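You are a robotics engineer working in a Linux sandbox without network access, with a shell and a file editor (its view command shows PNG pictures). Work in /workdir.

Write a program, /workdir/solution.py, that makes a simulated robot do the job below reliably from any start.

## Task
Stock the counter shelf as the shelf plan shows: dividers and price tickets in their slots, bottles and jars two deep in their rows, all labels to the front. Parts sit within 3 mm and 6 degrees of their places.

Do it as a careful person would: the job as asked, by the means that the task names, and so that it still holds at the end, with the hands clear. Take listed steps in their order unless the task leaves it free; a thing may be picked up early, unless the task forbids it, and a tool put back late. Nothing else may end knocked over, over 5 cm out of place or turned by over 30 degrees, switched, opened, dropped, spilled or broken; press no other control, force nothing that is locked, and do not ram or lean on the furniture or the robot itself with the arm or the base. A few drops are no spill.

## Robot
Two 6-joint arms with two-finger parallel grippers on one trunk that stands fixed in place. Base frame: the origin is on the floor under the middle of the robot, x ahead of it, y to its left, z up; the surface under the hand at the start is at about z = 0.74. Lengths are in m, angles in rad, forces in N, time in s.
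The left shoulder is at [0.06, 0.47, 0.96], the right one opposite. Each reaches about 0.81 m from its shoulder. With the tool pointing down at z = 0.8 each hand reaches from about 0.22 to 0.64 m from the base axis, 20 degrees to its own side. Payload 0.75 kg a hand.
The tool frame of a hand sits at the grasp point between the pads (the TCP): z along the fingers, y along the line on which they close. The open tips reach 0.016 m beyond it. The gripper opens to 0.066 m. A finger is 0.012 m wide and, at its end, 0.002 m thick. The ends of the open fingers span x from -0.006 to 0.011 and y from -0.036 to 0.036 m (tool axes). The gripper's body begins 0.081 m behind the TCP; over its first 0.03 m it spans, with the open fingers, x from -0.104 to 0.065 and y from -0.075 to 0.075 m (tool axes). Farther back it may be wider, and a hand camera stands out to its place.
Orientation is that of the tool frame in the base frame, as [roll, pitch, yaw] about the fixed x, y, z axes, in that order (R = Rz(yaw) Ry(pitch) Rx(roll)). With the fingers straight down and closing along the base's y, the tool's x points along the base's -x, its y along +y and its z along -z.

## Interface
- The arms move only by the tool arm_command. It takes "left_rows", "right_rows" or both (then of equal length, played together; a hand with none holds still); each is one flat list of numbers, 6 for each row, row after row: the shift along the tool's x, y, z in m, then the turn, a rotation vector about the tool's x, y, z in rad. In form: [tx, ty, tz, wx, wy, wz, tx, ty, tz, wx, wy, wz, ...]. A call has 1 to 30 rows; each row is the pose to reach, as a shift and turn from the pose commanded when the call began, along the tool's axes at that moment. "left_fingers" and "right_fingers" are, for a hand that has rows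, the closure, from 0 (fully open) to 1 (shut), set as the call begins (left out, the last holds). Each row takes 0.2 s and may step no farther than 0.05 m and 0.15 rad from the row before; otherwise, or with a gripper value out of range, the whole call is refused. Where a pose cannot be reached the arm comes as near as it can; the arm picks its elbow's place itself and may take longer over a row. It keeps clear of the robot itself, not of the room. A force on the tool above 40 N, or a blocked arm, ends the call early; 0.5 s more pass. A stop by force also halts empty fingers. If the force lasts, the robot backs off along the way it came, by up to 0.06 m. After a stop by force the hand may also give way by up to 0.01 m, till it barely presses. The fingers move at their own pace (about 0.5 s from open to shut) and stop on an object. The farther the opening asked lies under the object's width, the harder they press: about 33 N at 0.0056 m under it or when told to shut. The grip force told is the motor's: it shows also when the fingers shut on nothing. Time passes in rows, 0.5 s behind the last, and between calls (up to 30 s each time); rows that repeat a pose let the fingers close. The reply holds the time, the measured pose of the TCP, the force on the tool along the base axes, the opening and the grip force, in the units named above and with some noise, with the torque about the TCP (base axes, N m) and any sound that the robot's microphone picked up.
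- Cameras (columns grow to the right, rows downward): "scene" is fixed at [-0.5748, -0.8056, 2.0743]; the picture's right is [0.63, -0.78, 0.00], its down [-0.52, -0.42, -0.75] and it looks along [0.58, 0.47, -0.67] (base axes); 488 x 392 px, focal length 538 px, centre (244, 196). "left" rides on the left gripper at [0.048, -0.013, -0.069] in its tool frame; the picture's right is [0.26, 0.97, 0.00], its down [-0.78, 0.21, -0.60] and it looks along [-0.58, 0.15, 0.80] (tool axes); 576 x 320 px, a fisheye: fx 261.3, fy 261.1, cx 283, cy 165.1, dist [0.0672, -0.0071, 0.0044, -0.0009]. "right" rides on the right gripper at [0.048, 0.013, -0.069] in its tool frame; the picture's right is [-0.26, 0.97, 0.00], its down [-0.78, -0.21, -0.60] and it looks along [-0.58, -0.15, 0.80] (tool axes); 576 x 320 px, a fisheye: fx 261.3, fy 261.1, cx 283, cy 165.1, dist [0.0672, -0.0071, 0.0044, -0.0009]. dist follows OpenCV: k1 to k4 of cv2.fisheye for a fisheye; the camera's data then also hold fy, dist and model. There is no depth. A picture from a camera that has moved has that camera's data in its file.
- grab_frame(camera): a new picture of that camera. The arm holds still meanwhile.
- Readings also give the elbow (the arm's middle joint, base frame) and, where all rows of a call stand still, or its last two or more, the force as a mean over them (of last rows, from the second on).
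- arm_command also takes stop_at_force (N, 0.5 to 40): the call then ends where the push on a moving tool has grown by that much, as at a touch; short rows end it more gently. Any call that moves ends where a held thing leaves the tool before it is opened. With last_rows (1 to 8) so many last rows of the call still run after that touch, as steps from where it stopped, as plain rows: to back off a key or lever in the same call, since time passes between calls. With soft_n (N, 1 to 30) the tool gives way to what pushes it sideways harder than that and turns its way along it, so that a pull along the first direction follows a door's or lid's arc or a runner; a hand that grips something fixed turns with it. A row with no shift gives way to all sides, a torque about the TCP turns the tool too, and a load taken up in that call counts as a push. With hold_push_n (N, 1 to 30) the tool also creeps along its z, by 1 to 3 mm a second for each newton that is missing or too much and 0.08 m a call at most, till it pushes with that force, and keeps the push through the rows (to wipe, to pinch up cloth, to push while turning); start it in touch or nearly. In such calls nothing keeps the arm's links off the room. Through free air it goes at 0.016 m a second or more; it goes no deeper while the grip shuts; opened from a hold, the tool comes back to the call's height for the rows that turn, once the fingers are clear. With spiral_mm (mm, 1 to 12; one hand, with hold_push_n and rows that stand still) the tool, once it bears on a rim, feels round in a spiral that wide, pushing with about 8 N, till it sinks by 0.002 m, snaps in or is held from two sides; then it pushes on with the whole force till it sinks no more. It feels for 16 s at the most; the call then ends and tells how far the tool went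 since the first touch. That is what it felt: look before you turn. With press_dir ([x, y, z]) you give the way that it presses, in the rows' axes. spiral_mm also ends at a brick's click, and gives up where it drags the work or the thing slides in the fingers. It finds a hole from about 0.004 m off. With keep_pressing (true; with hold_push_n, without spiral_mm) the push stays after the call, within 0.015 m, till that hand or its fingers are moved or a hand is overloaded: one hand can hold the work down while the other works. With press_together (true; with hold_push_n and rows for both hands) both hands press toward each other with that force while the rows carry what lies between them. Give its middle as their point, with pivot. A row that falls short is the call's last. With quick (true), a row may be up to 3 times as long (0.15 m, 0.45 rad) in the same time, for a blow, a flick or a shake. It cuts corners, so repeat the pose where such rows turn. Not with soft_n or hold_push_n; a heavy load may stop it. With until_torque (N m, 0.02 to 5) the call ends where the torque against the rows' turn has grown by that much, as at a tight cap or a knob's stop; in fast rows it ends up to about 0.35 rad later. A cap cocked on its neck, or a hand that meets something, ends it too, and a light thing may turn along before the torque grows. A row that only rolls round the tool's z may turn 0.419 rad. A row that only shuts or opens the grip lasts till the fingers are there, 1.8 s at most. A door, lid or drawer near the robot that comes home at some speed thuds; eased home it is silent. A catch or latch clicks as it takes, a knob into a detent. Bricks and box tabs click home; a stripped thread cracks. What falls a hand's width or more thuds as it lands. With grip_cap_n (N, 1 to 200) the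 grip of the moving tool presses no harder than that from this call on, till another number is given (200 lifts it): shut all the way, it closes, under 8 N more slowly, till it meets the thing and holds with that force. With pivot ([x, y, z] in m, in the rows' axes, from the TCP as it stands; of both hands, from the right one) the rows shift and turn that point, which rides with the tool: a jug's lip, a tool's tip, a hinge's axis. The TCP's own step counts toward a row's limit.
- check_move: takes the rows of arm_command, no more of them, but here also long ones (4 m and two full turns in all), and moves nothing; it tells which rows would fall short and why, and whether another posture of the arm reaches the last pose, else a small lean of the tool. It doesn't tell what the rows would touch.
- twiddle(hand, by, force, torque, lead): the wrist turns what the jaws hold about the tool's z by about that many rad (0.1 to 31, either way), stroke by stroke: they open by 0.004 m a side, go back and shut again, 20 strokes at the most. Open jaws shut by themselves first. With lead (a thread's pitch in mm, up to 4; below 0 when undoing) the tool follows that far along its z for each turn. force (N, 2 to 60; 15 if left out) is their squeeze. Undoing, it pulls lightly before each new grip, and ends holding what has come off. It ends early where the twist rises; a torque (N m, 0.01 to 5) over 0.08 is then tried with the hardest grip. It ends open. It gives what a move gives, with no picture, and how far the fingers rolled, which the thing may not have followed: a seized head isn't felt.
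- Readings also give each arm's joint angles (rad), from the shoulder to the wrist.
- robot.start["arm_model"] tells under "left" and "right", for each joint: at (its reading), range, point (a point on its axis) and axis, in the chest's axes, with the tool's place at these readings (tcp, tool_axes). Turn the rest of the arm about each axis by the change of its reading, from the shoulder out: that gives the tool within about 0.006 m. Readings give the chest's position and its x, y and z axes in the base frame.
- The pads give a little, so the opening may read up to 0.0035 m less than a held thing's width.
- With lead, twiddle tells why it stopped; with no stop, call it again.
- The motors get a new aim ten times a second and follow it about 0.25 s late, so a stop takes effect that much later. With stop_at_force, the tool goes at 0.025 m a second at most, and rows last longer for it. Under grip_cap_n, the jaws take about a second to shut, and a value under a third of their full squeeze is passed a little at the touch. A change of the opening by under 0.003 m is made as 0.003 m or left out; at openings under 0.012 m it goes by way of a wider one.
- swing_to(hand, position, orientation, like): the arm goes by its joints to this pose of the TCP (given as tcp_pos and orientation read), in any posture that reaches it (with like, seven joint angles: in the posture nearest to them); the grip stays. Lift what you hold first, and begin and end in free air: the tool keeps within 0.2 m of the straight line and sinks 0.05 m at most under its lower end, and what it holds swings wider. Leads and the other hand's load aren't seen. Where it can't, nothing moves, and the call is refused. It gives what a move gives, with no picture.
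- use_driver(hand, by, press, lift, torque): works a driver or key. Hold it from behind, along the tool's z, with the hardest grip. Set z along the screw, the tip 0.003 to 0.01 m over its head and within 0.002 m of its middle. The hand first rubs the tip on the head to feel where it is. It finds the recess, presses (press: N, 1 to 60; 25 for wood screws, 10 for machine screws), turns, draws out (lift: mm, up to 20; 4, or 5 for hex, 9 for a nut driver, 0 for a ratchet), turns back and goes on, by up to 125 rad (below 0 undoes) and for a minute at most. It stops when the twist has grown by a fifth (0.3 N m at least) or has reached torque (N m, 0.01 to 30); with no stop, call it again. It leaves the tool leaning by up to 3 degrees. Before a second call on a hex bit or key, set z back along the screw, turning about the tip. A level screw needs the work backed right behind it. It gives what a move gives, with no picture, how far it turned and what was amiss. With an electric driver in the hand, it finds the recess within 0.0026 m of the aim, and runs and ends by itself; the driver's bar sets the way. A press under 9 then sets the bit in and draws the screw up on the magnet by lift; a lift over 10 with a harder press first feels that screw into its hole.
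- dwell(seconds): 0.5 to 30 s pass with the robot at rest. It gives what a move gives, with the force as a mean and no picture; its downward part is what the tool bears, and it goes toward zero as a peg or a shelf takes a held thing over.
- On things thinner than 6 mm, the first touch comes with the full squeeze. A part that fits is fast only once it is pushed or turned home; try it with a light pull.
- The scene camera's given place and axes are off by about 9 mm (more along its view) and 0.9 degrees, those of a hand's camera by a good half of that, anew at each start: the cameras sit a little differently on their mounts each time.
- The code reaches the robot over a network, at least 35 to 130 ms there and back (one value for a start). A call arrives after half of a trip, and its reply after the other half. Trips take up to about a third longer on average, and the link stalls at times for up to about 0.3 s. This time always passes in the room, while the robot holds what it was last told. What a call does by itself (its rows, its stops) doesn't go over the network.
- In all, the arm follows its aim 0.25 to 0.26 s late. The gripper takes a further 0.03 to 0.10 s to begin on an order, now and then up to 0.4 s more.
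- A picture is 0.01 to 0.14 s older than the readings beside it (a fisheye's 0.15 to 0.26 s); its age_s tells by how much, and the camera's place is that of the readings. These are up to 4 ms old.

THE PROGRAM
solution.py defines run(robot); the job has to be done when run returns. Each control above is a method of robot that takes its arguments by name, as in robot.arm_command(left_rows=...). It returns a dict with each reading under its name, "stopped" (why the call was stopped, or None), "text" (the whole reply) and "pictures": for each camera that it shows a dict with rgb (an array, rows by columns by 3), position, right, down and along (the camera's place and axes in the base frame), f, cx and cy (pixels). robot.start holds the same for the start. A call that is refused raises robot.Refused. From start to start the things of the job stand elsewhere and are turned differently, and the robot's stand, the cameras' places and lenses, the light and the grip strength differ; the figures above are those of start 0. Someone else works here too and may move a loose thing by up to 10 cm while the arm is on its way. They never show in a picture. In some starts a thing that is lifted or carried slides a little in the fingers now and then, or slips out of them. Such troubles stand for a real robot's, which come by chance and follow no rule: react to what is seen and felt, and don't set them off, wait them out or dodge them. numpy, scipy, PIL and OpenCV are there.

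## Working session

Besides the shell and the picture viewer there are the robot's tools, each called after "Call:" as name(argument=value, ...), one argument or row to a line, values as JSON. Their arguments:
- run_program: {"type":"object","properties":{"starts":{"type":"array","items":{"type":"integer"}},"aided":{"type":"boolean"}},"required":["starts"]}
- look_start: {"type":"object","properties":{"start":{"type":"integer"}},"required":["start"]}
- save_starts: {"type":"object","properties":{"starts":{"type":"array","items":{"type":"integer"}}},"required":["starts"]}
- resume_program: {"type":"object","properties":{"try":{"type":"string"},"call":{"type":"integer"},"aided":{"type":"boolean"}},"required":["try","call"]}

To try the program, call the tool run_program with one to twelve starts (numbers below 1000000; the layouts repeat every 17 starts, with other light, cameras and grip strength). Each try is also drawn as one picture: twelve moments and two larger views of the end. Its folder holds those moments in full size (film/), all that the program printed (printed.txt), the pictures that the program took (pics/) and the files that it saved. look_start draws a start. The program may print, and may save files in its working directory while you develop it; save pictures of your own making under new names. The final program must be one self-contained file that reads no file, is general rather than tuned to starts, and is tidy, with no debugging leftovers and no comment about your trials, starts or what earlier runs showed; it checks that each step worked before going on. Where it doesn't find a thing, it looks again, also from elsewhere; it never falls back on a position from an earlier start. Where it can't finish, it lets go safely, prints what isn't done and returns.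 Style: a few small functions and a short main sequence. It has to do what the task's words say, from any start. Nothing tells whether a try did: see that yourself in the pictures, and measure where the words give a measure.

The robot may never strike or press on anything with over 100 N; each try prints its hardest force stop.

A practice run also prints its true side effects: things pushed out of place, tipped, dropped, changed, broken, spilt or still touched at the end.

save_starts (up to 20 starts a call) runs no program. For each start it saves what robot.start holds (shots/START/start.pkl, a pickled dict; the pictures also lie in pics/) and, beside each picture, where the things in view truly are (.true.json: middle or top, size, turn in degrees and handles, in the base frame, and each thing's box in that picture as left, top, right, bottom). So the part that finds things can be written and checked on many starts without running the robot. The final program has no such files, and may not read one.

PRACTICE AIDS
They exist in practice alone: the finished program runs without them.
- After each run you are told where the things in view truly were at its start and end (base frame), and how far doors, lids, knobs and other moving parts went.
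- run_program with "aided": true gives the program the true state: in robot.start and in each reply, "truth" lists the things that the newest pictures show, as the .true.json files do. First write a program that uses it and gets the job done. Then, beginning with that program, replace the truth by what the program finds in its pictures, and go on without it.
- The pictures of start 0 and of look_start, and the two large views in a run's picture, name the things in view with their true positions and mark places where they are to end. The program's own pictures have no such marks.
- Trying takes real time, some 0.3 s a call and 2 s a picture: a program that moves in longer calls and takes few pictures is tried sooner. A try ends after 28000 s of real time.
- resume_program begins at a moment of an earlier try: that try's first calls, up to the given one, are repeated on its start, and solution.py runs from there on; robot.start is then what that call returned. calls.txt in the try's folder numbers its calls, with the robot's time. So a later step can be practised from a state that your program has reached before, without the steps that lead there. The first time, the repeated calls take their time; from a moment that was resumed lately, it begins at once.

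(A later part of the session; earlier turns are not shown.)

```bash
cd /workdir && cat src/d_shelf.py src/e_things.py
```

```text
# ---------------------------------------------------------------- the shelf, and calibration on it

COUNTER, FLOOR, RAIL_TOP, SIDE_TOP, BACK_TOP = .740, .770, .782, .815, .8395
RAIL, DEPTH, INNER, OUTER = .020, .160, .200, .206
DIVIDER_SLOTS = (.12, .04, -.04, -.12)
TICKET_SLOTS = {'coriander': .12, 'tandoori': 0., 'herb': -.08, 'cheese': -.16}
WALLS = [block((DEPTH, -OUTER, COUNTER), (DEPTH + .006, OUTER, BACK_TOP)),
         *(block((RAIL, INNER * side, COUNTER), (DEPTH, OUTER * side, SIDE_TOP)) for side in (1, -1))]
SHELF = WALLS + [block((0, -OUTER, COUNTER), (RAIL, OUTER, RAIL_TOP - .001))]
REDDER, LESS_RED, DARKER, LIGHTER, ANY = (0, -.6, -.4), (1, 0, 0), (-.4, -.3, -.3), (.4, .3, .3), (0, 0, 0)


def slot_edges(eye, middle, half, counts, colour):
    out = []
    for axis in (0, 1):
        for sign in (1, -1):
            normal = np.eye(3)[axis] * sign
            along = np.eye(3)[1 - axis] * half[1 - axis] * (.9 if counts[axis] > 2 else .5)
            p = np.array(middle) + normal * half[axis] - Z * .00045
            if (eye - p) @ normal > eye[2] - p[2]:
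                p += .00045 * (normal + Z)
            out.append(edge(p - along, p + along, counts[axis], -normal, colour))
    return out


def shelf_edges(eye):
    """The shelf's edges that show well from this place."""
    out = [edge((DEPTH, -INNER, FLOOR), (DEPTH, INNER, FLOOR), 40, -X, LIGHTER),
           edge((DEPTH, -OUTER, BACK_TOP), (DEPTH, OUTER, BACK_TOP), 30, -Z, DARKER)]
    if not -.01 < eye[0] < 0:
        out.append(edge((0, -OUTER, RAIL_TOP), (0, OUTER, RAIL_TOP), 40, X, LESS_RED if eye[0] < 0 else REDDER))
    if not RAIL < eye[0] < 2 * RAIL:
        out.append(edge((RAIL, -OUTER, RAIL_TOP), (RAIL, OUTER, RAIL_TOP), 40, -X, REDDER if eye[0] < RAIL else LESS_RED))
    if not 0 < eye[0] < RAIL:
        x, z = (0, COUNTER + .001) if eye[0] < 0 else (RAIL, FLOOR)
        out.append(edge((x, -OUTER, z), (x, OUTER, z), 30, Z, REDDER))
    for s in (1, -1):
        within = s * eye[1] < OUTER
        out.append(edge((.002, s * OUTER, RAIL_TOP), (RAIL - .002, s * OUTER, RAIL_TOP), 4, -s * Y, REDDER if within else LESS_RED))
        out.append(edge((2 * RAIL, s * INNER, FLOOR), (DEPTH - .005, s * INNER, FLOOR), 8, -s * Y, LIGHTER))
        if within and eye[0] < -.02:
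            out.append(edge((0, s * OUTER, COUNTER + .005), (0, s * OUTER, RAIL_TOP - .003), 4, -s * Y, REDDER))
        if s * eye[1] < INNER - .02:
            out.append(edge((RAIL + .005, s * INNER, SIDE_TOP), (DEPTH - .005, s * INNER, SIDE_TOP), 8, -Z, DARKER))
    for y in DIVIDER_SLOTS:
        out += slot_edges(eye, (.0898, y, FLOOR), (.0622, .0025), (1, 12), DARKER)
    for y in TICKET_SLOTS.values():
        out += slot_edges(eye, (.0098, y, RAIL_TOP), (.003, .0308), (7, 2), (-1, 0, 0))
    return np.vstack(out)


def seek_shelf(view, span, step):
    """The camera's place after a search for the red rail, the pale floor and the slots, within span of the guess."""
    r, g, b = cv2.split(cv2.GaussianBlur(view.rgb, (0, 0), 1.5) + 8)
    red, pale = np.float32((r > 1.7 * g) & (r > 1.6 * b)), np.float32((b > 1.05 * r) & (b > 110) & (b < 1.5 * r))
    lines = cv2.morphologyEx(np.log(g), cv2.MORPH_BLACKHAT, np.ones((11, 11))).clip(0, .3) / .3
    lines = cv2.GaussianBlur(lines * cv2.dilate(pale, np.ones((9, 9))), (0, 0), 2)
    clues = [(lattice((.003, .017), np.linspace(-.2, .2, 21), [RAIL_TOP]), 4 * red - 2),
             (lattice(np.arange(.035, .16, .03), np.linspace(-.19, .19, 14), [FLOOR]), pale - .5),
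             (lattice(np.arange(.035, .15, .02), DIVIDER_SLOTS, [FLOOR]), 4 * lines),
             (lattice((.005, .015), (-.22, -.215, .215, .22), [RAIL_TOP]), -2 * red)]
    shifts = lattice(np.arange(-span, span, step), np.arange(-span, span, step), [0])
    yaws = np.radians(np.arange(-4, 4.1, 2) if span < .1 else np.arange(-12, 12.1, 3))
    score = np.array([sum(sample(image * view.free, view.project(P @ turn(2, yaw).T + shifts[:, None])).sum(1)
                          for P, image in clues) for yaw in yaws])
    i, k = np.unravel_index(score.argmax(), score.shape)
    return inv(upright(*shifts[k], yaws[i])) @ view.T


def track_shelf(view, T, reaches, boxes=(), spread=(.01,) * 3 + (.04,) * 3):
    """Fit the camera's place to the shelf's edges. Gives it, its information and the share of edges that agree."""
    guess, x = T, None
    for reach in reaches:
        edges = shelf_edges(T[:3, 3])
        edges = edges[view.sees(view.project(edges[:, :3], T)) & ~hidden(T[:3, 3], edges[:, :3], SHELF + list(boxes))]
        uv, normal, strength = find_edges(view, edges, T, reach)
        good = (strength > 3) & view.sees(uv)
        x, H, r = solve(lambda x: ((view.project(edges[good, :3], nudge(guess, x)) - uv[good]) * normal[good]).sum(1) * 4 / reach, spread, x)
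        T = nudge(guess, x)
    return T, H, (abs(r) < 2).sum() / max(len(edges), 60)


def fit_mount(arm, views):
    """The camera's place on the hand, from the open fingers' outline in the mean of some pictures."""
    view = views[0]
    grey = np.mean([v.rgb for v in views], (0, 3), np.float32)
    edges = np.vstack([part for a, b, c, d in both_fingers(FINGER_OUTLINE, view.opening)
                       for part in (edge(a, a + .95 * (b - a), 16, X), edge((3 * b + c) / 4, (b + 3 * c) / 4, 4, Z),
                                    edge(c + .06 * (d - c), d, 16, -X))])
    edges[:, 6:9] = np.cross(edges[:, 3:6], edges[:, :3] - arm.mount[:3, 3]) * np.sign(-edges[:, 1:2])
    uv, normal = edge_normals(view, edges, arm.mount)
    shifts = lattice(*[np.arange(-.016, .0161, .001)] * 3)
    tries = view.project(edges[:, :3] - shifts[:, None], arm.mount)
    light = np.log(cv2.GaussianBlur(grey, (0, 0), 1.5) + 15)
    score = np.minimum(sample(light, tries + 2.5 * normal) - sample(light, tries - 2.5 * normal), .6).mean(1)
    x = np.r_[shifts[score.argmax()] @ arm.mount[:3, :3], 0, 0, 0]
    for reach in (6, 4, 3, 2):
        uv, normal = edge_normals(view, edges, nudge(arm.mount, x))
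        steps, values = strips(grey, uv, normal, reach)
        offset, strength = strongest(steps, np.gradient(values, axis=1), reach)
        uv, good = uv + offset[:, None] * normal, strength > 2
        x, H, r = solve(lambda x: ((view.project(edges[good, :3], nudge(arm.mount, x)) - uv[good]) * normal[good]).sum(1) * 2,
                        [.005] * 6, x, outlier=reach / 2)
    if (abs(r) < 2).sum() < 40:
        raise Trouble(f'the {arm.name} camera does not show its fingers')
    return nudge(arm.mount, x), H


def whitening(information, floor):
    """The matrix that puts an error in units of its spread, given a fit's information and a further covariance."""
    return np.linalg.cholesky(inv(inv(information) + floor)).T


def fit_arm(arm, sightings, mount, mount_information):
    """Fit the joints' offsets, the base's place and the camera's mount to the camera places found on the shelf."""
    q, seen = np.array([s[0] for s in sightings]), np.array([s[1] for s in sightings])
    weights = []
    for joints, T, H in sightings:
        J = jacobian(lambda d: between(T, arm.tool(joints + d) @ mount), np.zeros(6))[1]
        weights.append(whitening(H / 4, J @ J.T * .0008 ** 2 + np.diag([.0002] * 3 + [.0005] * 3) ** 2))
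    mount_weight = whitening(mount_information / 4, np.diag([.0001] * 3 + [.0005] * 3) ** 2)
    level = upright(*arm.base[:2, 3], 0, yaw_of(arm.base))

    def take(x):
        arm.offset, arm.base, arm.mount = np.r_[0, x[:5]], nudge(level, x[5:11]), nudge(mount, x[11:])

    def errors(x):
        take(x)
        return np.r_[np.einsum('nij,nj->ni', weights, between(seen, arm.tool(q) @ arm.mount)).ravel(), mount_weight @ x[11:]]

    spread = [.01, .01, .05, .05, .05] + [.2, .2, .003, .0005, .0005, .2] + [.003] * 3 + [.006] * 3
    x = solve(errors, spread, outlier=1e3)[0]
    x, _, r = solve(errors, spread, x, outlier=2.5)
    take(x)
    return np.sqrt((r[:-6].reshape(-1, 6) ** 2).mean(1))


def unsurveyed():
    """Room that the goods and the posters may fill, for as long as they have not been looked at."""
    return [block((-.3, -.8, .7), (.6, .8, .85)), block((0, .2, .7), (.6, .8, .945)), block((.25, -.8, .7), (.6, .15, 1.02))]


def first_sighting(arm, view, span):
    """The best fit of the shelf in a view; the slots repeat, so the lanes beside the best guess are tried as well."""
    if span > .1:
        view.T = seek_shelf(view, span, .008)
    guess = seek_shelf(view, .04, .003)
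    fits = [track_shelf(view, shifted(guess, Y * shift), (8, 8, 6, 4, 3, 2, 2)) for shift in ((0, -.08, .08) if span > .1 else (0,))]
    return max(fits, key=lambda fit: fit[2])


def find_shelf(arm):
    """Set the arm's base roughly, from a picture taken high over the counter."""
    for x, y, heading in (.36, .06, -.3), (.42, -.02, -.6), (.32, .16, 0), (.44, .14, -.3):
        T = arm.drawn_in(pose((x, y * arm.side, 1.08), aim(heading * arm.side, .75, np.pi)))
        arm.swing(inverse_kinematics(arm.side, T))
        arm.grip(OPEN)
        arm.base = upright(-.48, 0, 0)
        view = arm.look()
        T, _, share = first_sighting(arm, view, .2)
        if share > .7:
            seen = T @ inv(arm.T @ arm.mount)
            ahead = apply(inv(seen), (DEPTH / 2, 0, FLOOR))
            arm.base = shifted(arm.base, ((DEPTH / 2, 0, FLOOR) - ahead) * (1, 1, 0))
            return view
    raise Trouble(f'the {arm.name} camera does not find the shelf')


def calibrate(arm):
    """Look at the shelf in many postures, and fit the arm's model to what is seen."""
    views = [find_shelf(arm)]
    for heading, tilt, roll in np.radians([(60, 45, 220), (20, 60, 180), (-20, 60, 180), (-40, 60, 220), (-60, 15, 220),
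                                           (-60, 0, 40), (60, 15, 40), (60, 30, -40)]):
        R = aim(-heading * arm.side, tilt, roll * arm.side)
        ray = R @ (-.33, .09 * arm.side, .94)
        eye = np.array([.06, .05 * arm.side, FLOOR]) - ray * .26 / -ray[2]
        for lift in (0, .03, .06):
            q = arm.joints(arm.drawn_in(pose(eye + lift * Z - R @ arm.mount[:3, 3], R), .585))
            if comfort(q) > 0 and arm.clearance(q, OPEN, unsurveyed()) > .03 and arm.route(arm.q, q, unsurveyed()):
                arm.go(q, unsurveyed())
                views.append(arm.look())
                break
    mount, information = fit_mount(arm, views)
    arm.mount, sightings = mount, {}
    for view in views + views:
        view.locate(arm)
        T, H, share = track_shelf(view, view.T, (6, 4, 3, 2, 2)) if len(sightings) > 3 else first_sighting(arm, view, .04)
        if share > .72:
            sightings[view] = view.q, T, H
            errors = fit_arm(arm, list(sightings.values()), mount, information)
    if len(sightings) < 5 or np.median(errors) > 2:
        raise Trouble(f'the {arm.name} arm cannot be calibrated on the shelf')
    arm.open_view = views[-1]


# ---------------------------------------------------------------- the goods

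class Thing:
    """One of the goods. T is the pose of the middle of its top; its print faces its own -y."""
    STANDING, HELD = (.005, .005, .0007, .01, .004, .1), (.004, .0005, .004, .005, .08, .005)

    def __init__(self, T, name=None):
        self.T, self.name, self.target = T, name, None
        self.stocked = self.lost = self.label_read = False
        self.failures = self.moves = 0

    def __str__(self):
        return ' '.join(filter(None, (self.name, type(self).__name__.lower())))

    def marks(self, T=None):
        """Points on it that a look should take in."""
        return np.vstack([skin(solid) for solid in self.solids(T)])[::2]

    def identify(self, views, solids):
        """Name the thing by its colours, and tell whether they fit its kind."""
        return True

    def visible_edges(self, view, T, solids):
        edges = self.edges(apply(inv(T), view.T[:3, 3]))
        return edges[view.shows(apply(T, edges[:, :3]), solids)]

    def ways(self, place):
        """The poses in which it sits rightly in a place."""
        return [place]

    def off(self, place):
        """How far it is from sitting in a place, as a share of what is allowed."""
        twists = between(np.array(self.ways(place)), self.T)
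        return np.maximum(np.linalg.norm(twists[:, :3], axis=1) / .003, np.linalg.norm(twists[:, 3:], axis=1) / np.radians(6)).min()

    def moved(self, frame, twist):
        return nudge(frame, twist) @ inv(frame) @ self.T

    def search(self, views, solids, frame, twists):
        """The twist, among these that move it along the frame's axes, with which its edges show most strongly."""
        score = 0
        for view in views:
            edges = self.visible_edges(view, self.T, solids)
            uv, normal = edge_normals(view, edges, inv(self.T) @ view.T)
            J = jacobian(lambda x: (view.project(edges[:, :3], inv(self.moved(frame, x)) @ view.T) * normal).sum(1), np.zeros(6))[1]
            steps, slope = edge_slopes(view, edges, uv, normal, 40)
            slope = np.sqrt(slope.clip(0, 25)) * view.sees(uv[:, None] + steps[:, None] * normal[:, None])
            at = np.rint((twists @ J.T - steps[0]) * 2).astype(int).clip(0, len(steps) - 1)
            score = score + slope[np.arange(len(edges)), at].sum(1)
        return twists[np.argmax(score)]

    def track(self, views, solids, frame, spread, x=np.zeros(6), reaches=(4, 3, 2, 2)):
        """Fit the pose to the edges in the views, by a twist x along the frame's axes. Gives it and the share of edges that agree."""
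        for reach in reaches:
            T, found, count = self.moved(frame, x), [], 0
            for view in views:
                edges = self.visible_edges(view, T, solids)
                uv, normal, strength = find_edges(view, edges, inv(T) @ view.T, reach)
                good = (strength > 2.5) & view.sees(uv)
                found.append((view, edges[good, :3], uv[good], normal[good]))
                count += len(edges)
            x, _, r = solve(lambda x: np.concatenate([((view.project(P, inv(self.moved(frame, x)) @ view.T) - uv) * normal).sum(1)
                                                      for view, P, uv, normal in found]) * 3 / reach, spread, x)
        return self.moved(frame, x), (abs(r) < 1.8).sum() / max(count, 20)


class Plate(Thing):
    """A flat part: LENGTH along its x, THICK along its y."""
    LIFT, WEIGHT, HEAVY, PLAY = .04, .5, False, 0

    def solids(self, T=None):
        x, y, T = self.LENGTH / 2, self.THICK / 2, self.T if T is None else T
        return [block((cut - x, -y, -self.HEIGHT), (x - cut, y, cut - self.ROUND / 2), T) for cut in {0, self.ROUND / 2}]

    @classmethod
    def grasps(cls):
        """Tool poses with the pads on the two faces, just under the top, and a cost for each."""
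        heading, tilt, roll, shift = lattice((0, np.pi), np.radians(np.arange(0, 76, 5)), (0, np.pi), cls.SHIFTS).T
        R = aim(heading, tilt, roll)
        return pose(np.outer(shift * np.cos(heading), X) - .013 * Z - R @ PAD, R), .2 * abs(tilt - .4) + .5 * abs(shift) / cls.LENGTH

    def off(self, place):
        """How far it is from sitting in a slot, as a share of what is allowed; the slot itself guides it sideways and lengthwise."""
        twist = min(between(np.array(self.ways(place)), self.T), key=np.linalg.norm)
        return abs(twist / (.008, .008, .004, .2, .1, .1)).max()

    def outline(self):
        """Corners (x, 0, z), clockwise as seen from the front."""
        arc = np.linspace(0, np.pi / 2, 4 if self.ROUND else 1)
        right = np.c_[self.LENGTH / 2 - self.ROUND * (1 - np.sin(arc)), 0 * arc, -self.ROUND * (1 - np.cos(arc))]
        right = np.vstack([right, (self.LENGTH / 2, 0, -self.HEIGHT)])
        return np.vstack([right[::-1] * (-1, 1, 1), right])

    def edges(self, eye):
        """Seen from the side, the outline of the face; seen from above, both edges of the top and the ends."""
        corners, out, frontal = self.outline(), [], abs(eye[1]) > .55 * np.linalg.norm(eye)
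        ahead = np.roll(corners, -1, 0)
        normals = np.cross(unit(ahead - corners), Y)
        facing = ((eye - corners) * normals).sum(1) > 0
        for k, (a, b, normal) in enumerate(zip(corners, ahead, normals)):
            count = int(np.linalg.norm(b - a) / .004) + 1
            for side in (1, -1):
                shift, face_shows = Y * side * self.THICK / 2, side * eye[1] > self.THICK / 2
                if face_shows and frontal:
                    out.append(edge(a + shift, b + shift, count, -normal, self.face_step(normal, side)))
                elif face_shows and facing[k]:
                    out.append(edge(a + shift, b + shift, count, -side * Y, LIGHTER if normal[2] > .7 else ANY))
                elif (face_shows or facing[k]) and not frontal:
                    out.append(edge(a + shift, b + shift, count, -normal if face_shows else -side * Y))
            if facing[k] != facing[k - 1] and not frontal:
                out.append(edge(a - Y * self.THICK / 4, a + Y * self.THICK / 4, 3, -normal - normals[k - 1]))
        return np.vstack(out)

    @classmethod
    def candidates(cls, view, middle, span, z):
        """Poses, best first, at which the view shows a pale strip like this part's top edge."""
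        size, gap, length = int(span * 2000), int(cls.THICK * 1000) + 1, int((cls.LENGTH - cls.ROUND) * 1000)
        red, _, blue, free = cv2.split(view.from_above(middle, span, z))
        layers = cv2.merge([np.log(blue + 10) - .6 * np.log(red + 10), np.float32(blue > .8 * red), free])
        found = []
        for yaw in np.arange(-90, 90, 1.5):
            M = cv2.getRotationMatrix2D((size / 2, size / 2), yaw, 1)
            shade, pale, free = cv2.split(cv2.blur(cv2.warpAffine(layers, M, (size, size)), (5, 3)))
            ridge = np.minimum(shade - np.roll(shade, gap, 0), shade - np.roll(shade, -gap, 0)).clip(-.05, .15) / .15
            ridge *= pale * cv2.erode(free, np.ones((2 * gap + 1, 1)))
            beyond = cv2.blur(ridge, (14, 1)).clip(0)
            score = cv2.blur(ridge, (length, 1)) - .3 * (np.roll(beyond, length // 2 + 14, 1) + np.roll(beyond, -length // 2 - 14, 1))
            for v, u in np.argwhere((score > .4) & (score == cv2.dilate(score, np.ones((15, 31))))):
                xy = cv2.invertAffineTransform(M) @ (u, v, 1) / 1000 + middle[:2] - span
                found.append((score[v, u], upright(*xy, z, np.radians(yaw))))
        out = []
        for _, T in sorted(found, key=lambda f: -f[0]):
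            if all((abs(between(other, T)[:2]) > (.8 * cls.LENGTH, .012)).any() for other in out):
                out.append(T)
        return out

    def colours(self, views, solids, depths):
        """Logarithms of the colours that show on the top edge (depth 0) or on the faces, against each view's brightness."""
        out = [np.zeros((1, 3))]
        for view in views:
            eye = apply(inv(self.T), view.T[:3, 3])
            points = apply(self.T, lattice(np.linspace(-.44, .44, 25) * self.LENGTH, [any(depths) * np.sign(eye[1]) * self.THICK / 2], -np.array(depths)))
            if abs(eye[1]) > .1 * eye[2] or not any(depths):
                out.append(np.log(sample(view.rgb, view.project(points[view.shows(points, solids)])) + 10) - np.log(view.brightness))
        return np.vstack(out)


class Divider(Plate):
    LENGTH, THICK, HEIGHT, ROUND, STORED, SHELVED = .124, .004, .064, .014, .810, .820
    COUNT, ALIKE, SOUGHT_AT, SPREAD = 4, 4, (-.05, .32, .8), (.08, .08, 0)
    GRIPPED, OPENING, SUNK, DIP, INSET, SHIFTS = .003, .024, .014, .09, .0038, (0, -.015, -.03, -.042)
    SEEN_FROM = (-.3, -.4, 1), (-.6, .5, 1), (-.8, -.6, 1), (0, 0, 1), (-1, 0, 1)

    def places(self):
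        return [upright(.0898, y, self.SHELVED) for y in DIVIDER_SLOTS]

    @staticmethod
    def face_step(normal, side):
        return DARKER

    def ways(self, place):
        return [place, place @ upright(0, 0, 0, np.pi)]

    def identify(self, views, solids):
        top, face = (np.median(self.colours(views, solids, depths), 0) for depths in ([0], (.007, .012, .02)))
        return top[2] > top[0] - .05 and face.mean() + .1 < top.mean() < .35 and face.mean() < -.12 and face[2] > face[0] - .4


class Ticket(Plate):
    LENGTH, THICK, HEIGHT, ROUND, STORED, SHELVED = .060, .005, .048, 0, .796, .818
    COUNT, ALIKE, SOUGHT_AT, SPREAD = 4, 1, (-.09, 0, .79), (.04, .18, 0)
    GRIPPED, OPENING, SUNK, DIP, INSET, SHIFTS = .004, .018, .012, .13, .006, (.01, 0, -.01, -.02)
    SEEN_FROM = (-.8, -.1, 1), (-1, .1, .6), (-.4, 0, 1), (-.8, -.6, 1), (-.8, .6, 1)
    # The logarithms of red to green and of green to blue in each header, against the white top edge.
    HEADERS = {'coriander': (-.04, -.05), 'tandoori': (.55, .1), 'herb': (-.17, .21), 'cheese': (.18, .46)}

    def places(self):
        return [upright(.0098, TICKET_SLOTS[self.name], self.SHELVED, -np.pi / 2)]

    @staticmethod
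    def face_step(normal, side):
        return (0, -.3, -.7) if normal[2] > .7 and side < 0 else ANY

    def edges(self, eye):
        header = edge((-.027, -.0025, -.017), (.027, -.0025, -.017), 10, -Z, (0, .3, .7))
        return np.vstack([super().edges(eye)] + [header] * int(eye[1] < -.4 * eye[2]))

    def identify(self, views, solids):
        self.T = self.T @ upright(0, 0, 0, np.pi * (self.T[0, 1] < 0))
        top, header = np.median(self.colours(views, solids, [0]), 0), self.colours(views, solids, (.005, .009, .013))
        header = np.median(header[header.min(1) <= np.median(header.min(1))], 0) - top
        self.name = min(self.HEADERS, key=lambda name: np.linalg.norm(np.diff(header) + self.HEADERS[name]))
        self.dev = header, top  # DEV
        return top.mean() > .1 and top[2] > top[0] - .22 and header.min() < -.6
```

```bash
cd /workdir && cat src/f_aLabels.py src/f_containers.py src/g_scene.py
```

```text
SHADES = ' .:-+*#@'
# The print all round each label, from behind to behind in steps of 3 degrees.
LABELS = {
    'coriander': [
        '                                              .:---:::::----::::::----::..              .............                   ',
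        '                                                .......::................               ..::::::::::::::.               ',
        '                        ......     ......      ..::::::::.:::::::::::...     ...::::..  ...          ..                 ',
        '                        .........:+#@@@##+:    .::::::::::::::---:::::::..   .-+*###*-:..........                       ',
        '                               ..-*#@@@@#*:.        ..::::::::::::.        .:--+*####+-..   ...........                 ',
        '                           ......:-**##**-.         ..:::::::::::::......  .:-+**#***-:..   .........::..               ',
        '                        .......    .-++++-..     ..-+**##############*+-:.....:-*#*+-:...............::::               ',
        '                        ..........:-***-:.......:-*#@@@@@@@@@@@@@@@@#*-:........ ....   ..::::::::....:::               '],
    'tandoori': [
        '                          .                      .--:.:-+-::-::-:++::.                   ::---++++-. ...:..             ',
        '                        ......                   .:--++------::-----+-.                 .:-++-----:. ...:....           ',
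        '               .:--:   .....::...   :+***:  .....   ... .......:..  .......    .--:     ...:::.     .:-::.....          ',
        '               .---:.  ..::...:..  .-*@@#:  :+-+++***+++--*+-++*++-.++*#+*+: .-*#*-.   ....::..  ...:-:::......   .     ',
        '               .:--:.  ..:.....    -#@@#*:  .--++++++-------------:.+-+*--: ..:::....  ...::--:.....::..:....  .....    ',
        '               .::::   ........    .:-:. ..          .:.        .:...     ....-*##*-:...:::---:....::::::..... ......   ',
        '                      ..........    .---...........:+#@@*+-:-*###*-..   .....:*@@@#*-::::::--:::::.::::::..........     ',
        '                    .... .. ..:... .-**+:....::::::+@@@@@@@##@@@#-::......::::::+###+:::-----:::------::...........     '],
    'herb': [
        '      .             ..     ...                   .--:.::++:.:::::-+::.                  .:---------.....:. .    ....    ',
        '                        ..:::::.                 .:---+-+---+:-+-++++-.                 .:-++---+++:    .. . ........   ',
        '     .:--+-            ....:.               .-.:----:---::---.  :--::-----:.   .-++:    .....:.    ..::::.............  ',
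        '     :--+*+            ... ....    .-*##*:  -#-+#+*-:+*+*+*++-  ++:*+*+**+*:  .+@@#-.   ...... ...  .::..  ...........  ',
        '    .:::-+-           ........     :*@@@#-  -*-+*+*-:+*++-+-++..++:++++*+..   :#@#-    ....:--::....:::..  :::......:.. ',
        '...  .:::::           ......:::.  .-*#@@*:.... ..........:-+-:..:--++:.:......:*###*-.....:::-::.  ..:.... :::..     ...',
        '....                  .... .:::...  .:*#*-...      :+**##@@@###*##@@*:  ......-*#@#*-:..:..::::::...::::.. .........    ',
        '.......             ..:...  .:::..   .-**+:...::..:+#@###+:+*****###*-..::::::.......::::::--:.::::-:::...     ..::::...'],
    'cheese': [
        '                        .. ....                  .--:::-*+::-::::++--:              ....:::-::-+--:..                   ',
        '            ....  ...  .::::..:.                  :--++++----::+-++---.                 .:-++---++-:.                   ',
        '      ---+**##@#+#@@#- .:::.:..      .:-:.. .:::..:::-:-::::::::. .::::::-:.    ....    ..  ...     .                   ',
        '      --+++*####*#@##-.:::....      .-#@#+..-+-+++***+-*+-+*++*-..+*+*****+-.  .-++*-. ......                           ',
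        '      -::---****-+###-.::..:.:..  .:-*@@#+-:-+--+--++--+-:-+++*:..++++*+*-.. .:-+***-    ...:::.                        ',
        '      . .:::--++:+#**:.::....::::..-**##+:....:.     ......::::.  ...         :+*++-:    ..:::::.  ..                   ',
        '        .     ...:::..::::::::::....-+**#+:.      .:+*##***#@@@@#+:..         :-++:..    .....:::. .:.                  ',
        '      .........:..:------::::::::...-+++-:...:::::+*####**+-+*@@#+-::..........-*-.       .....:::.::.                  '],
}


TURNS = 72
LANES = {'coriander': (.08, .16), 'tandoori': (0,), 'herb': (-.08,), 'cheese': (-.16,)}
ROWS = .125, .055


def rim(radius, z, angles, inward, colour):
    """Edge rows along a level circle. Inward is given as (outward from the axis, up)."""
    out = np.c_[np.cos(angles), np.sin(angles), 0 * angles]
    return np.c_[out * radius + Z * z, np.cross(Z, out), out * inward[0] + Z * inward[1], np.tile(colour, (len(angles), 1))]


def flanks(eye, radius, top, bottom, count, colour):
    """Edge rows along the two sides of an upright cylinder's outline."""
    angles = np.arctan2(eye[1], eye[0]) + np.arccos(min(radius / np.hypot(*eye[:2]), 1)) * np.array([1, -1])
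    return [edge(radius * out + Z * top, radius * out + Z * bottom, count, -out, colour) for out in turn(2, angles) @ X]


class Container(Thing):
    """A bottle or a jar, with a coloured cap."""
    STANDING, LIFT, HEAVY, PLAY = (.005, .005, .0007, .001, .001, 1e-4), .065, True, .003

    def places(self):
        return [upright(x, y, self.SHELVED, -np.pi / 2) for x in ROWS for y in LANES[self.name]]

    def solids(self, T=None):
        return [column(radius, low, high, self.T if T is None else T) for radius, low, high in self.PROFILE]

    @classmethod
    def grasps(cls):
        """Tool poses with the pads on the cap, by tilt and roll and then by heading, and a cost for each tilt and roll."""
        tilt, roll = lattice(np.radians(np.arange(0, 91, 10)), (0, np.pi)).T
        R = aim(np.arange(TURNS) * 2 * np.pi / TURNS, tilt[:, None], roll[:, None])
        return pose(-.011 * Z - R @ PAD, R), .1 * abs(tilt - .7)

    def cap_edges(self, eye):
        toward, half = np.arctan2(eye[1], eye[0]), np.arccos(min(self.CAP / np.hypot(*eye[:2]), 1))
        angles = np.linspace(-np.pi, np.pi, int(self.CAP * 1600), endpoint=False)
        near = abs(angles) < half
        out = [rim(self.CAP - .0003, -.0003, toward + angles[~near if eye[2] > 0 else near], (-1, -.1), self.TINT)]
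        if half:
            out += [rim(self.CAP, -self.SKIRT, toward + angles[abs(angles) < half - .3], (0, 1), self.TINT),
                    *flanks(eye, self.CAP, -.003, .003 - self.SKIRT, 5, self.TINT)]
        return out

    def edges(self, eye):
        out = self.cap_edges(eye)
        top, bottom = self.LABEL
        if np.hypot(*eye[:2]) > self.RADIUS + .4 * (eye[2] - top):
            out += [*flanks(eye, self.RADIUS + .0002, top - .002, bottom - .006, 12, (0, 0, 0)),
                    rim(self.RADIUS, top, np.arctan2(eye[1], eye[0]) + np.linspace(-1, 1, 15), (0, -1), (0, .3, .7))]
        return np.vstack(out)

    def unwrap(self, view, heights, solids):
        """The colours all round the body, degree by degree from behind, and how well each of them shows."""
        out = turn(2, np.radians(np.arange(360) + .5)) @ Y
        points = apply(self.T, out * self.RADIUS + Z * heights[:, None, None])
        to_eye = view.T[:3, 3] - points
        facing = (unit(to_eye) * (out @ self.T[:3, :3].T)).sum(-1).clip(.15) - .15
        return sample(view.rgb, view.project(points)) + 8, facing / np.linalg.norm(to_eye, axis=-1) * view.shows(points, solids)

    def ink(self, view, solids):
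        """How much darker than the paper the label is, in eight rows, and how well each place shows."""
        rgb, weight = self.unwrap(view, np.linspace(*self.LABEL, 36)[2:-2], solids)
        light = np.float32(np.log(rgb @ (.25, .25, .5)))
        paper = cv2.blur(cv2.dilate(light * (weight > 0), np.ones((17, 9))), (9, 5))
        dark = np.sqrt((paper - light).clip(.04, .9)).reshape(8, 4, 360).mean(1)
        return gaussian_filter1d(dark, 1, mode='wrap'), weight.reshape(8, 4, 360).min(1)

    def read_label(self, views, solids=()):
        """The turn about its axis by which the label's print stands off this pose, and how well the print matches."""
        pattern = np.array([[SHADES.index(c) for c in row] for row in LABELS[self.name]], float)
        pattern = gaussian_filter1d(pattern.repeat(3, 1), 1.2, mode='wrap')
        patterns = np.array([np.roll(pattern, shift, 1) for shift in range(-180, 180)])
        score, total = np.zeros(360), 1e-9
        for view in views:
            ink, weight = self.ink(view, solids)
            a, b = (x - (x * weight).sum(-1, keepdims=True) / (weight.sum(-1, keepdims=True) + 1e-9) for x in (patterns, ink))
            match = (a * b * weight).sum((1, 2)) / np.sqrt((a * a * weight).sum((1, 2)) * (b * b * weight).sum() + 1e-9)
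            score, total = score + match * weight.sum() * min((weight > 0).sum() / 500, 1), total + weight.sum()
        return np.radians(score.argmax() - 180), score.max() / total

    @classmethod
    def candidates(cls, view, middle, span, z):
        """Poses, best first, at which the view shows a disc like this kind's cap."""
        image, radius = view.from_above(middle, span, z), cls.CAP * 1000
        free = image[..., 3].copy()
        tint = cls.tinted(image[..., :3] + 8) * free
        reach = np.hypot(*np.indices((81, 81)) - 40)
        disc, ring = np.float32(reach < radius - 1), np.float32(abs(reach - radius - 3) < 2)
        inside = cv2.filter2D(tint, -1, disc / disc.sum())
        covered = inside / (cv2.filter2D(free, -1, disc / disc.sum()) + 1e-3)
        score = covered - .5 * cv2.filter2D(tint, -1, ring / ring.sum())
        out = []
        peaks = np.argwhere((score == cv2.dilate(score, np.ones((21, 21)))) & (score > .62) & (covered > .9) & (inside > .5))
        for v, u in sorted(peaks, key=lambda peak: -score[tuple(peak)]):
            T = upright(*middle[:2] - span + (u / 1000, v / 1000), z)
            if all(np.linalg.norm(T - other) > 2 * cls.RADIUS - .01 for other in out):
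                out.append(T)
        return out


class Jar(Container):
    RADIUS, HEIGHT, CAP, SKIRT, STORED, SHELVED, TINT = .027, .088, .026, .021, .832, .858, (-.4, -.3, .7)
    PROFILE, LABEL = [(RADIUS, -HEIGHT, 0)], (-.039, -.070)
    COUNT, ALIKE, SOUGHT_AT, SPREAD = 6, 6, (.03, -.36, .82), (.12, .08, 0)
    GRIPPED, OPENING, WEIGHT = .051, OPEN, 2.3
    SEEN_FROM = (-.5, .3, 1), (-.4, -.6, 1), (-1, 0, 1), (0, 0, 1), (0, .7, 1)
    # The logarithms of red to green and of green to blue in each dip.
    HUES = {'tandoori': (1, .35), 'herb': (-.45, 1), 'cheese': (.35, 1)}

    def identify(self, views, solids):
        heights = np.r_[np.arange(-.038, -.026, .002), np.arange(-.079, -.072, .002)]
        rgb, weight = (np.concatenate(part) for part in zip(*(self.unwrap(view, heights, solids) for view in views)))
        hue = -np.diff(np.log(rgb))
        hue = (hue * (weight * (hue ** 2).sum(-1) * (rgb.argmin(-1) == 2))[..., None]).sum((0, 1))
        self.name = max(self.HUES, key=lambda name: hue @ unit(np.array(self.HUES[name])))
        return True

    @staticmethod
    def tinted(rgb):
        return rgb[..., 2] > 1.8 * rgb[..., :2].max(-1)


class Bottle(Container):
    RADIUS, HEIGHT, CAP, SKIRT, STORED, SHELVED, TINT = .0235, .196, .0148, .022, .940, .966, (.7, -.4, -.3)
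    PROFILE, LABEL = [(RADIUS, -HEIGHT, -.055), (.019, -.055, -.035), (CAP, -.035, 0)], (-.113, -.166)
    COUNT, ALIKE, SOUGHT_AT, SPREAD = 4, 4, (.2, .31, .92), (.09, .08, 0)
    GRIPPED, OPENING, WEIGHT = .028, .048, 3.2
    SEEN_FROM = (-.6, -.3, 1), (-1, .4, .8), (-.7, -.7, .7), (-.2, 0, 1), (-1, 0, .5)

    def identify(self, views, solids):
        self.name = 'coriander'
        return True

    @staticmethod
    def tinted(rgb):
        return (rgb[..., 0] > 2 * rgb[..., 1:].max(-1)) & (rgb[..., 0] > 90)


# ---------------------------------------------------------------- the scene

FIXTURES = SHELF + [block((-.3, -.8, .7), (.6, .8, FLOOR)), block((.25, -.8, .7), (.6, .15, 1.02))]
UNDERFOOT = SHELF + [block((-.3, -.8, .7), (.6, .8, .759)), block((0, -OUTER, .7), (DEPTH, OUTER, FLOOR))]


def on_shelf(T):
    return -.012 < T[0, 3] < DEPTH + .02 and abs(T[1, 3]) < OUTER + .012


class Scene:
    """The two arms and the goods that have been found."""

    def __init__(self, robot):
        self.arms, self.things, self.vacated = (Arm(robot, 'left'), Arm(robot, 'right')), [], []
        self.arms[0].other, self.arms[1].other = self.arms[::-1]

    def nearest(self, point):
        return min(self.arms, key=lambda arm: np.linalg.norm(arm.shoulder - point))

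    def goods(self, but=None):
        """The room that the goods fill; what is lost counts where it was last."""
        return [solid for thing in self.things if thing is not but for solid in thing.solids()]

    def known(self, kind=Thing):
        return [thing for thing in self.things if isinstance(thing, kind) and not thing.lost]

    def holder(self, thing):
        return next((arm for arm in self.arms if arm.load is thing), None)

    def vacant(self, place, thing):
        return gap(np.array([(*place[:2, 3], FLOOR + .03)]), np.zeros(1), self.goods(thing)) > .012

    def obstacles(self, arm, room=ELBOW_ROOM):
        """All that the arm has to keep clear of."""
        return FIXTURES + self.goods(arm.load) + arm.other.solids(room=room)

    def anchored(self, view):
        """The view with its camera's place corrected by the shelf's edges, if enough of them show."""
        T, _, share = track_shelf(view, view.T, (5, 3, 2, 2), self.goods() + view.screens, (.0015,) * 3 + (.005,) * 3)
        if share > .6:
            view.T = T
        return view

    def prepare(self):
        """Lift both hands clear, and calibrate one arm after the other."""
        for arm in self.arms:
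            arm.swing(arm.joints(shifted(arm.T, Z * max(1.06 - arm.T[2, 3], 0))))
        for arm in self.arms:
            arm.swing(arm.home())
        for arm in self.arms:
            calibrate(arm)
            self.park(arm, unsurveyed())

    def park(self, arm, solids=()):
        """Send an arm home, unless it is there; the other goes first if it stands in the way."""
        if abs(arm.home() - arm.target).max() > .2:
            if not arm.way_to(arm.home(), self.obstacles(arm) + [*solids]):
                home = arm.other.home(arm.other.T[:3, :3] if arm.other.load else None)
                arm.other.go(home, self.obstacles(arm.other) + [*solids])
            arm.go(arm.home(), self.obstacles(arm) + [*solids])

    def sort_out(self, kind, views, count, middle, z):
        """Of all that looks like this kind in any of the views, the ones that hold up best in all of them."""
        found, out, known = {}, [], [solid for thing in self.known() for solid in thing.solids()]
        for view in views:
            for T in kind.candidates(view, middle, .28, z)[:12]:
                thing = kind(T)
                if view.shows(T[None, :3, 3], UNDERFOOT + known)[0] and all(np.linalg.norm((T - other.T)[:3, 3]) > .006 for other in found):
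                    thing.T, found[thing] = thing.track(views, UNDERFOOT + known, T, kind.STANDING, reaches=(6, 4, 3, 2))
        for thing in sorted(found, key=found.get, reverse=True):
            marks = thing.marks()
            if (len(out) < count and found[thing] > .5 and gap(marks, np.zeros(len(marks)), known + WALLS) > .002
                    and thing.identify(views, UNDERFOOT + known) and sum(other.name == thing.name for other in self.known(kind) + out) < kind.ALIKE):
                out.append(thing)
                known += thing.solids()
        return out

    def lose(self, lost):
        """Give up on where a thing was taken to be; if that was in the supply, on its like there as well."""
        for thing in self.known(type(lost)):
            if thing is lost or not on_shelf(thing.T) and not on_shelf(lost.T):
                thing.lost, thing.stocked = True, False
        self.vacated = []

    def missing(self, kind):
        return kind.COUNT - len(self.known(kind))

    def admit(self, thing):
        """Take in a thing that has been found, in place of the nearest of its kind that is lost."""
        lost = [other for other in self.things if other.lost and type(other) is type(thing)]
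        if lost:
            self.things.remove(min(lost, key=lambda other: np.linalg.norm((other.T - thing.T)[:2, 3])))
        self.things.append(thing)

    def survey(self, kind, shelved=False):
        """Find the missing things of this kind, in their supply or else on the shelf, from as many sides as it takes."""
        middle, spread, z = ((DEPTH / 2, 0, kind.SHELVED), (.06, .16, 0), kind.SHELVED) if shelved else (kind.SOUGHT_AT, kind.SPREAD, kind.STORED)
        aimed_at, views, found = np.array(middle), [], []
        for toward in kind.SEEN_FROM:
            arm = self.nearest(aimed_at + .1 * np.array(toward))
            self.park(arm.other, unsurveyed())
            marks = aimed_at + lattice(np.linspace(-1, 1, 5), np.linspace(-1, 1, 7), [0]) * spread
            if arm.face(marks, toward, .28, self.obstacles(arm) + unsurveyed()):
                views.append(arm.look())
                found = self.sort_out(kind, views, self.missing(kind), np.array(middle), z)
            if len(found) == self.missing(kind) and len(views) > 2:
                break
            if found:
                aimed_at = (aimed_at + 2 * np.mean([thing.T[:3, 3] for thing in found], 0)) / 3
        for thing in found:
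            self.admit(thing)

    def search(self, kind):
        """Look for the missing things of this kind, first where they were lost."""
        shelved = any(thing.lost and on_shelf(thing.T) for thing in self.things if isinstance(thing, kind))
        for where in shelved, not shelved:
            if self.missing(kind):
                self.survey(kind, where)
```

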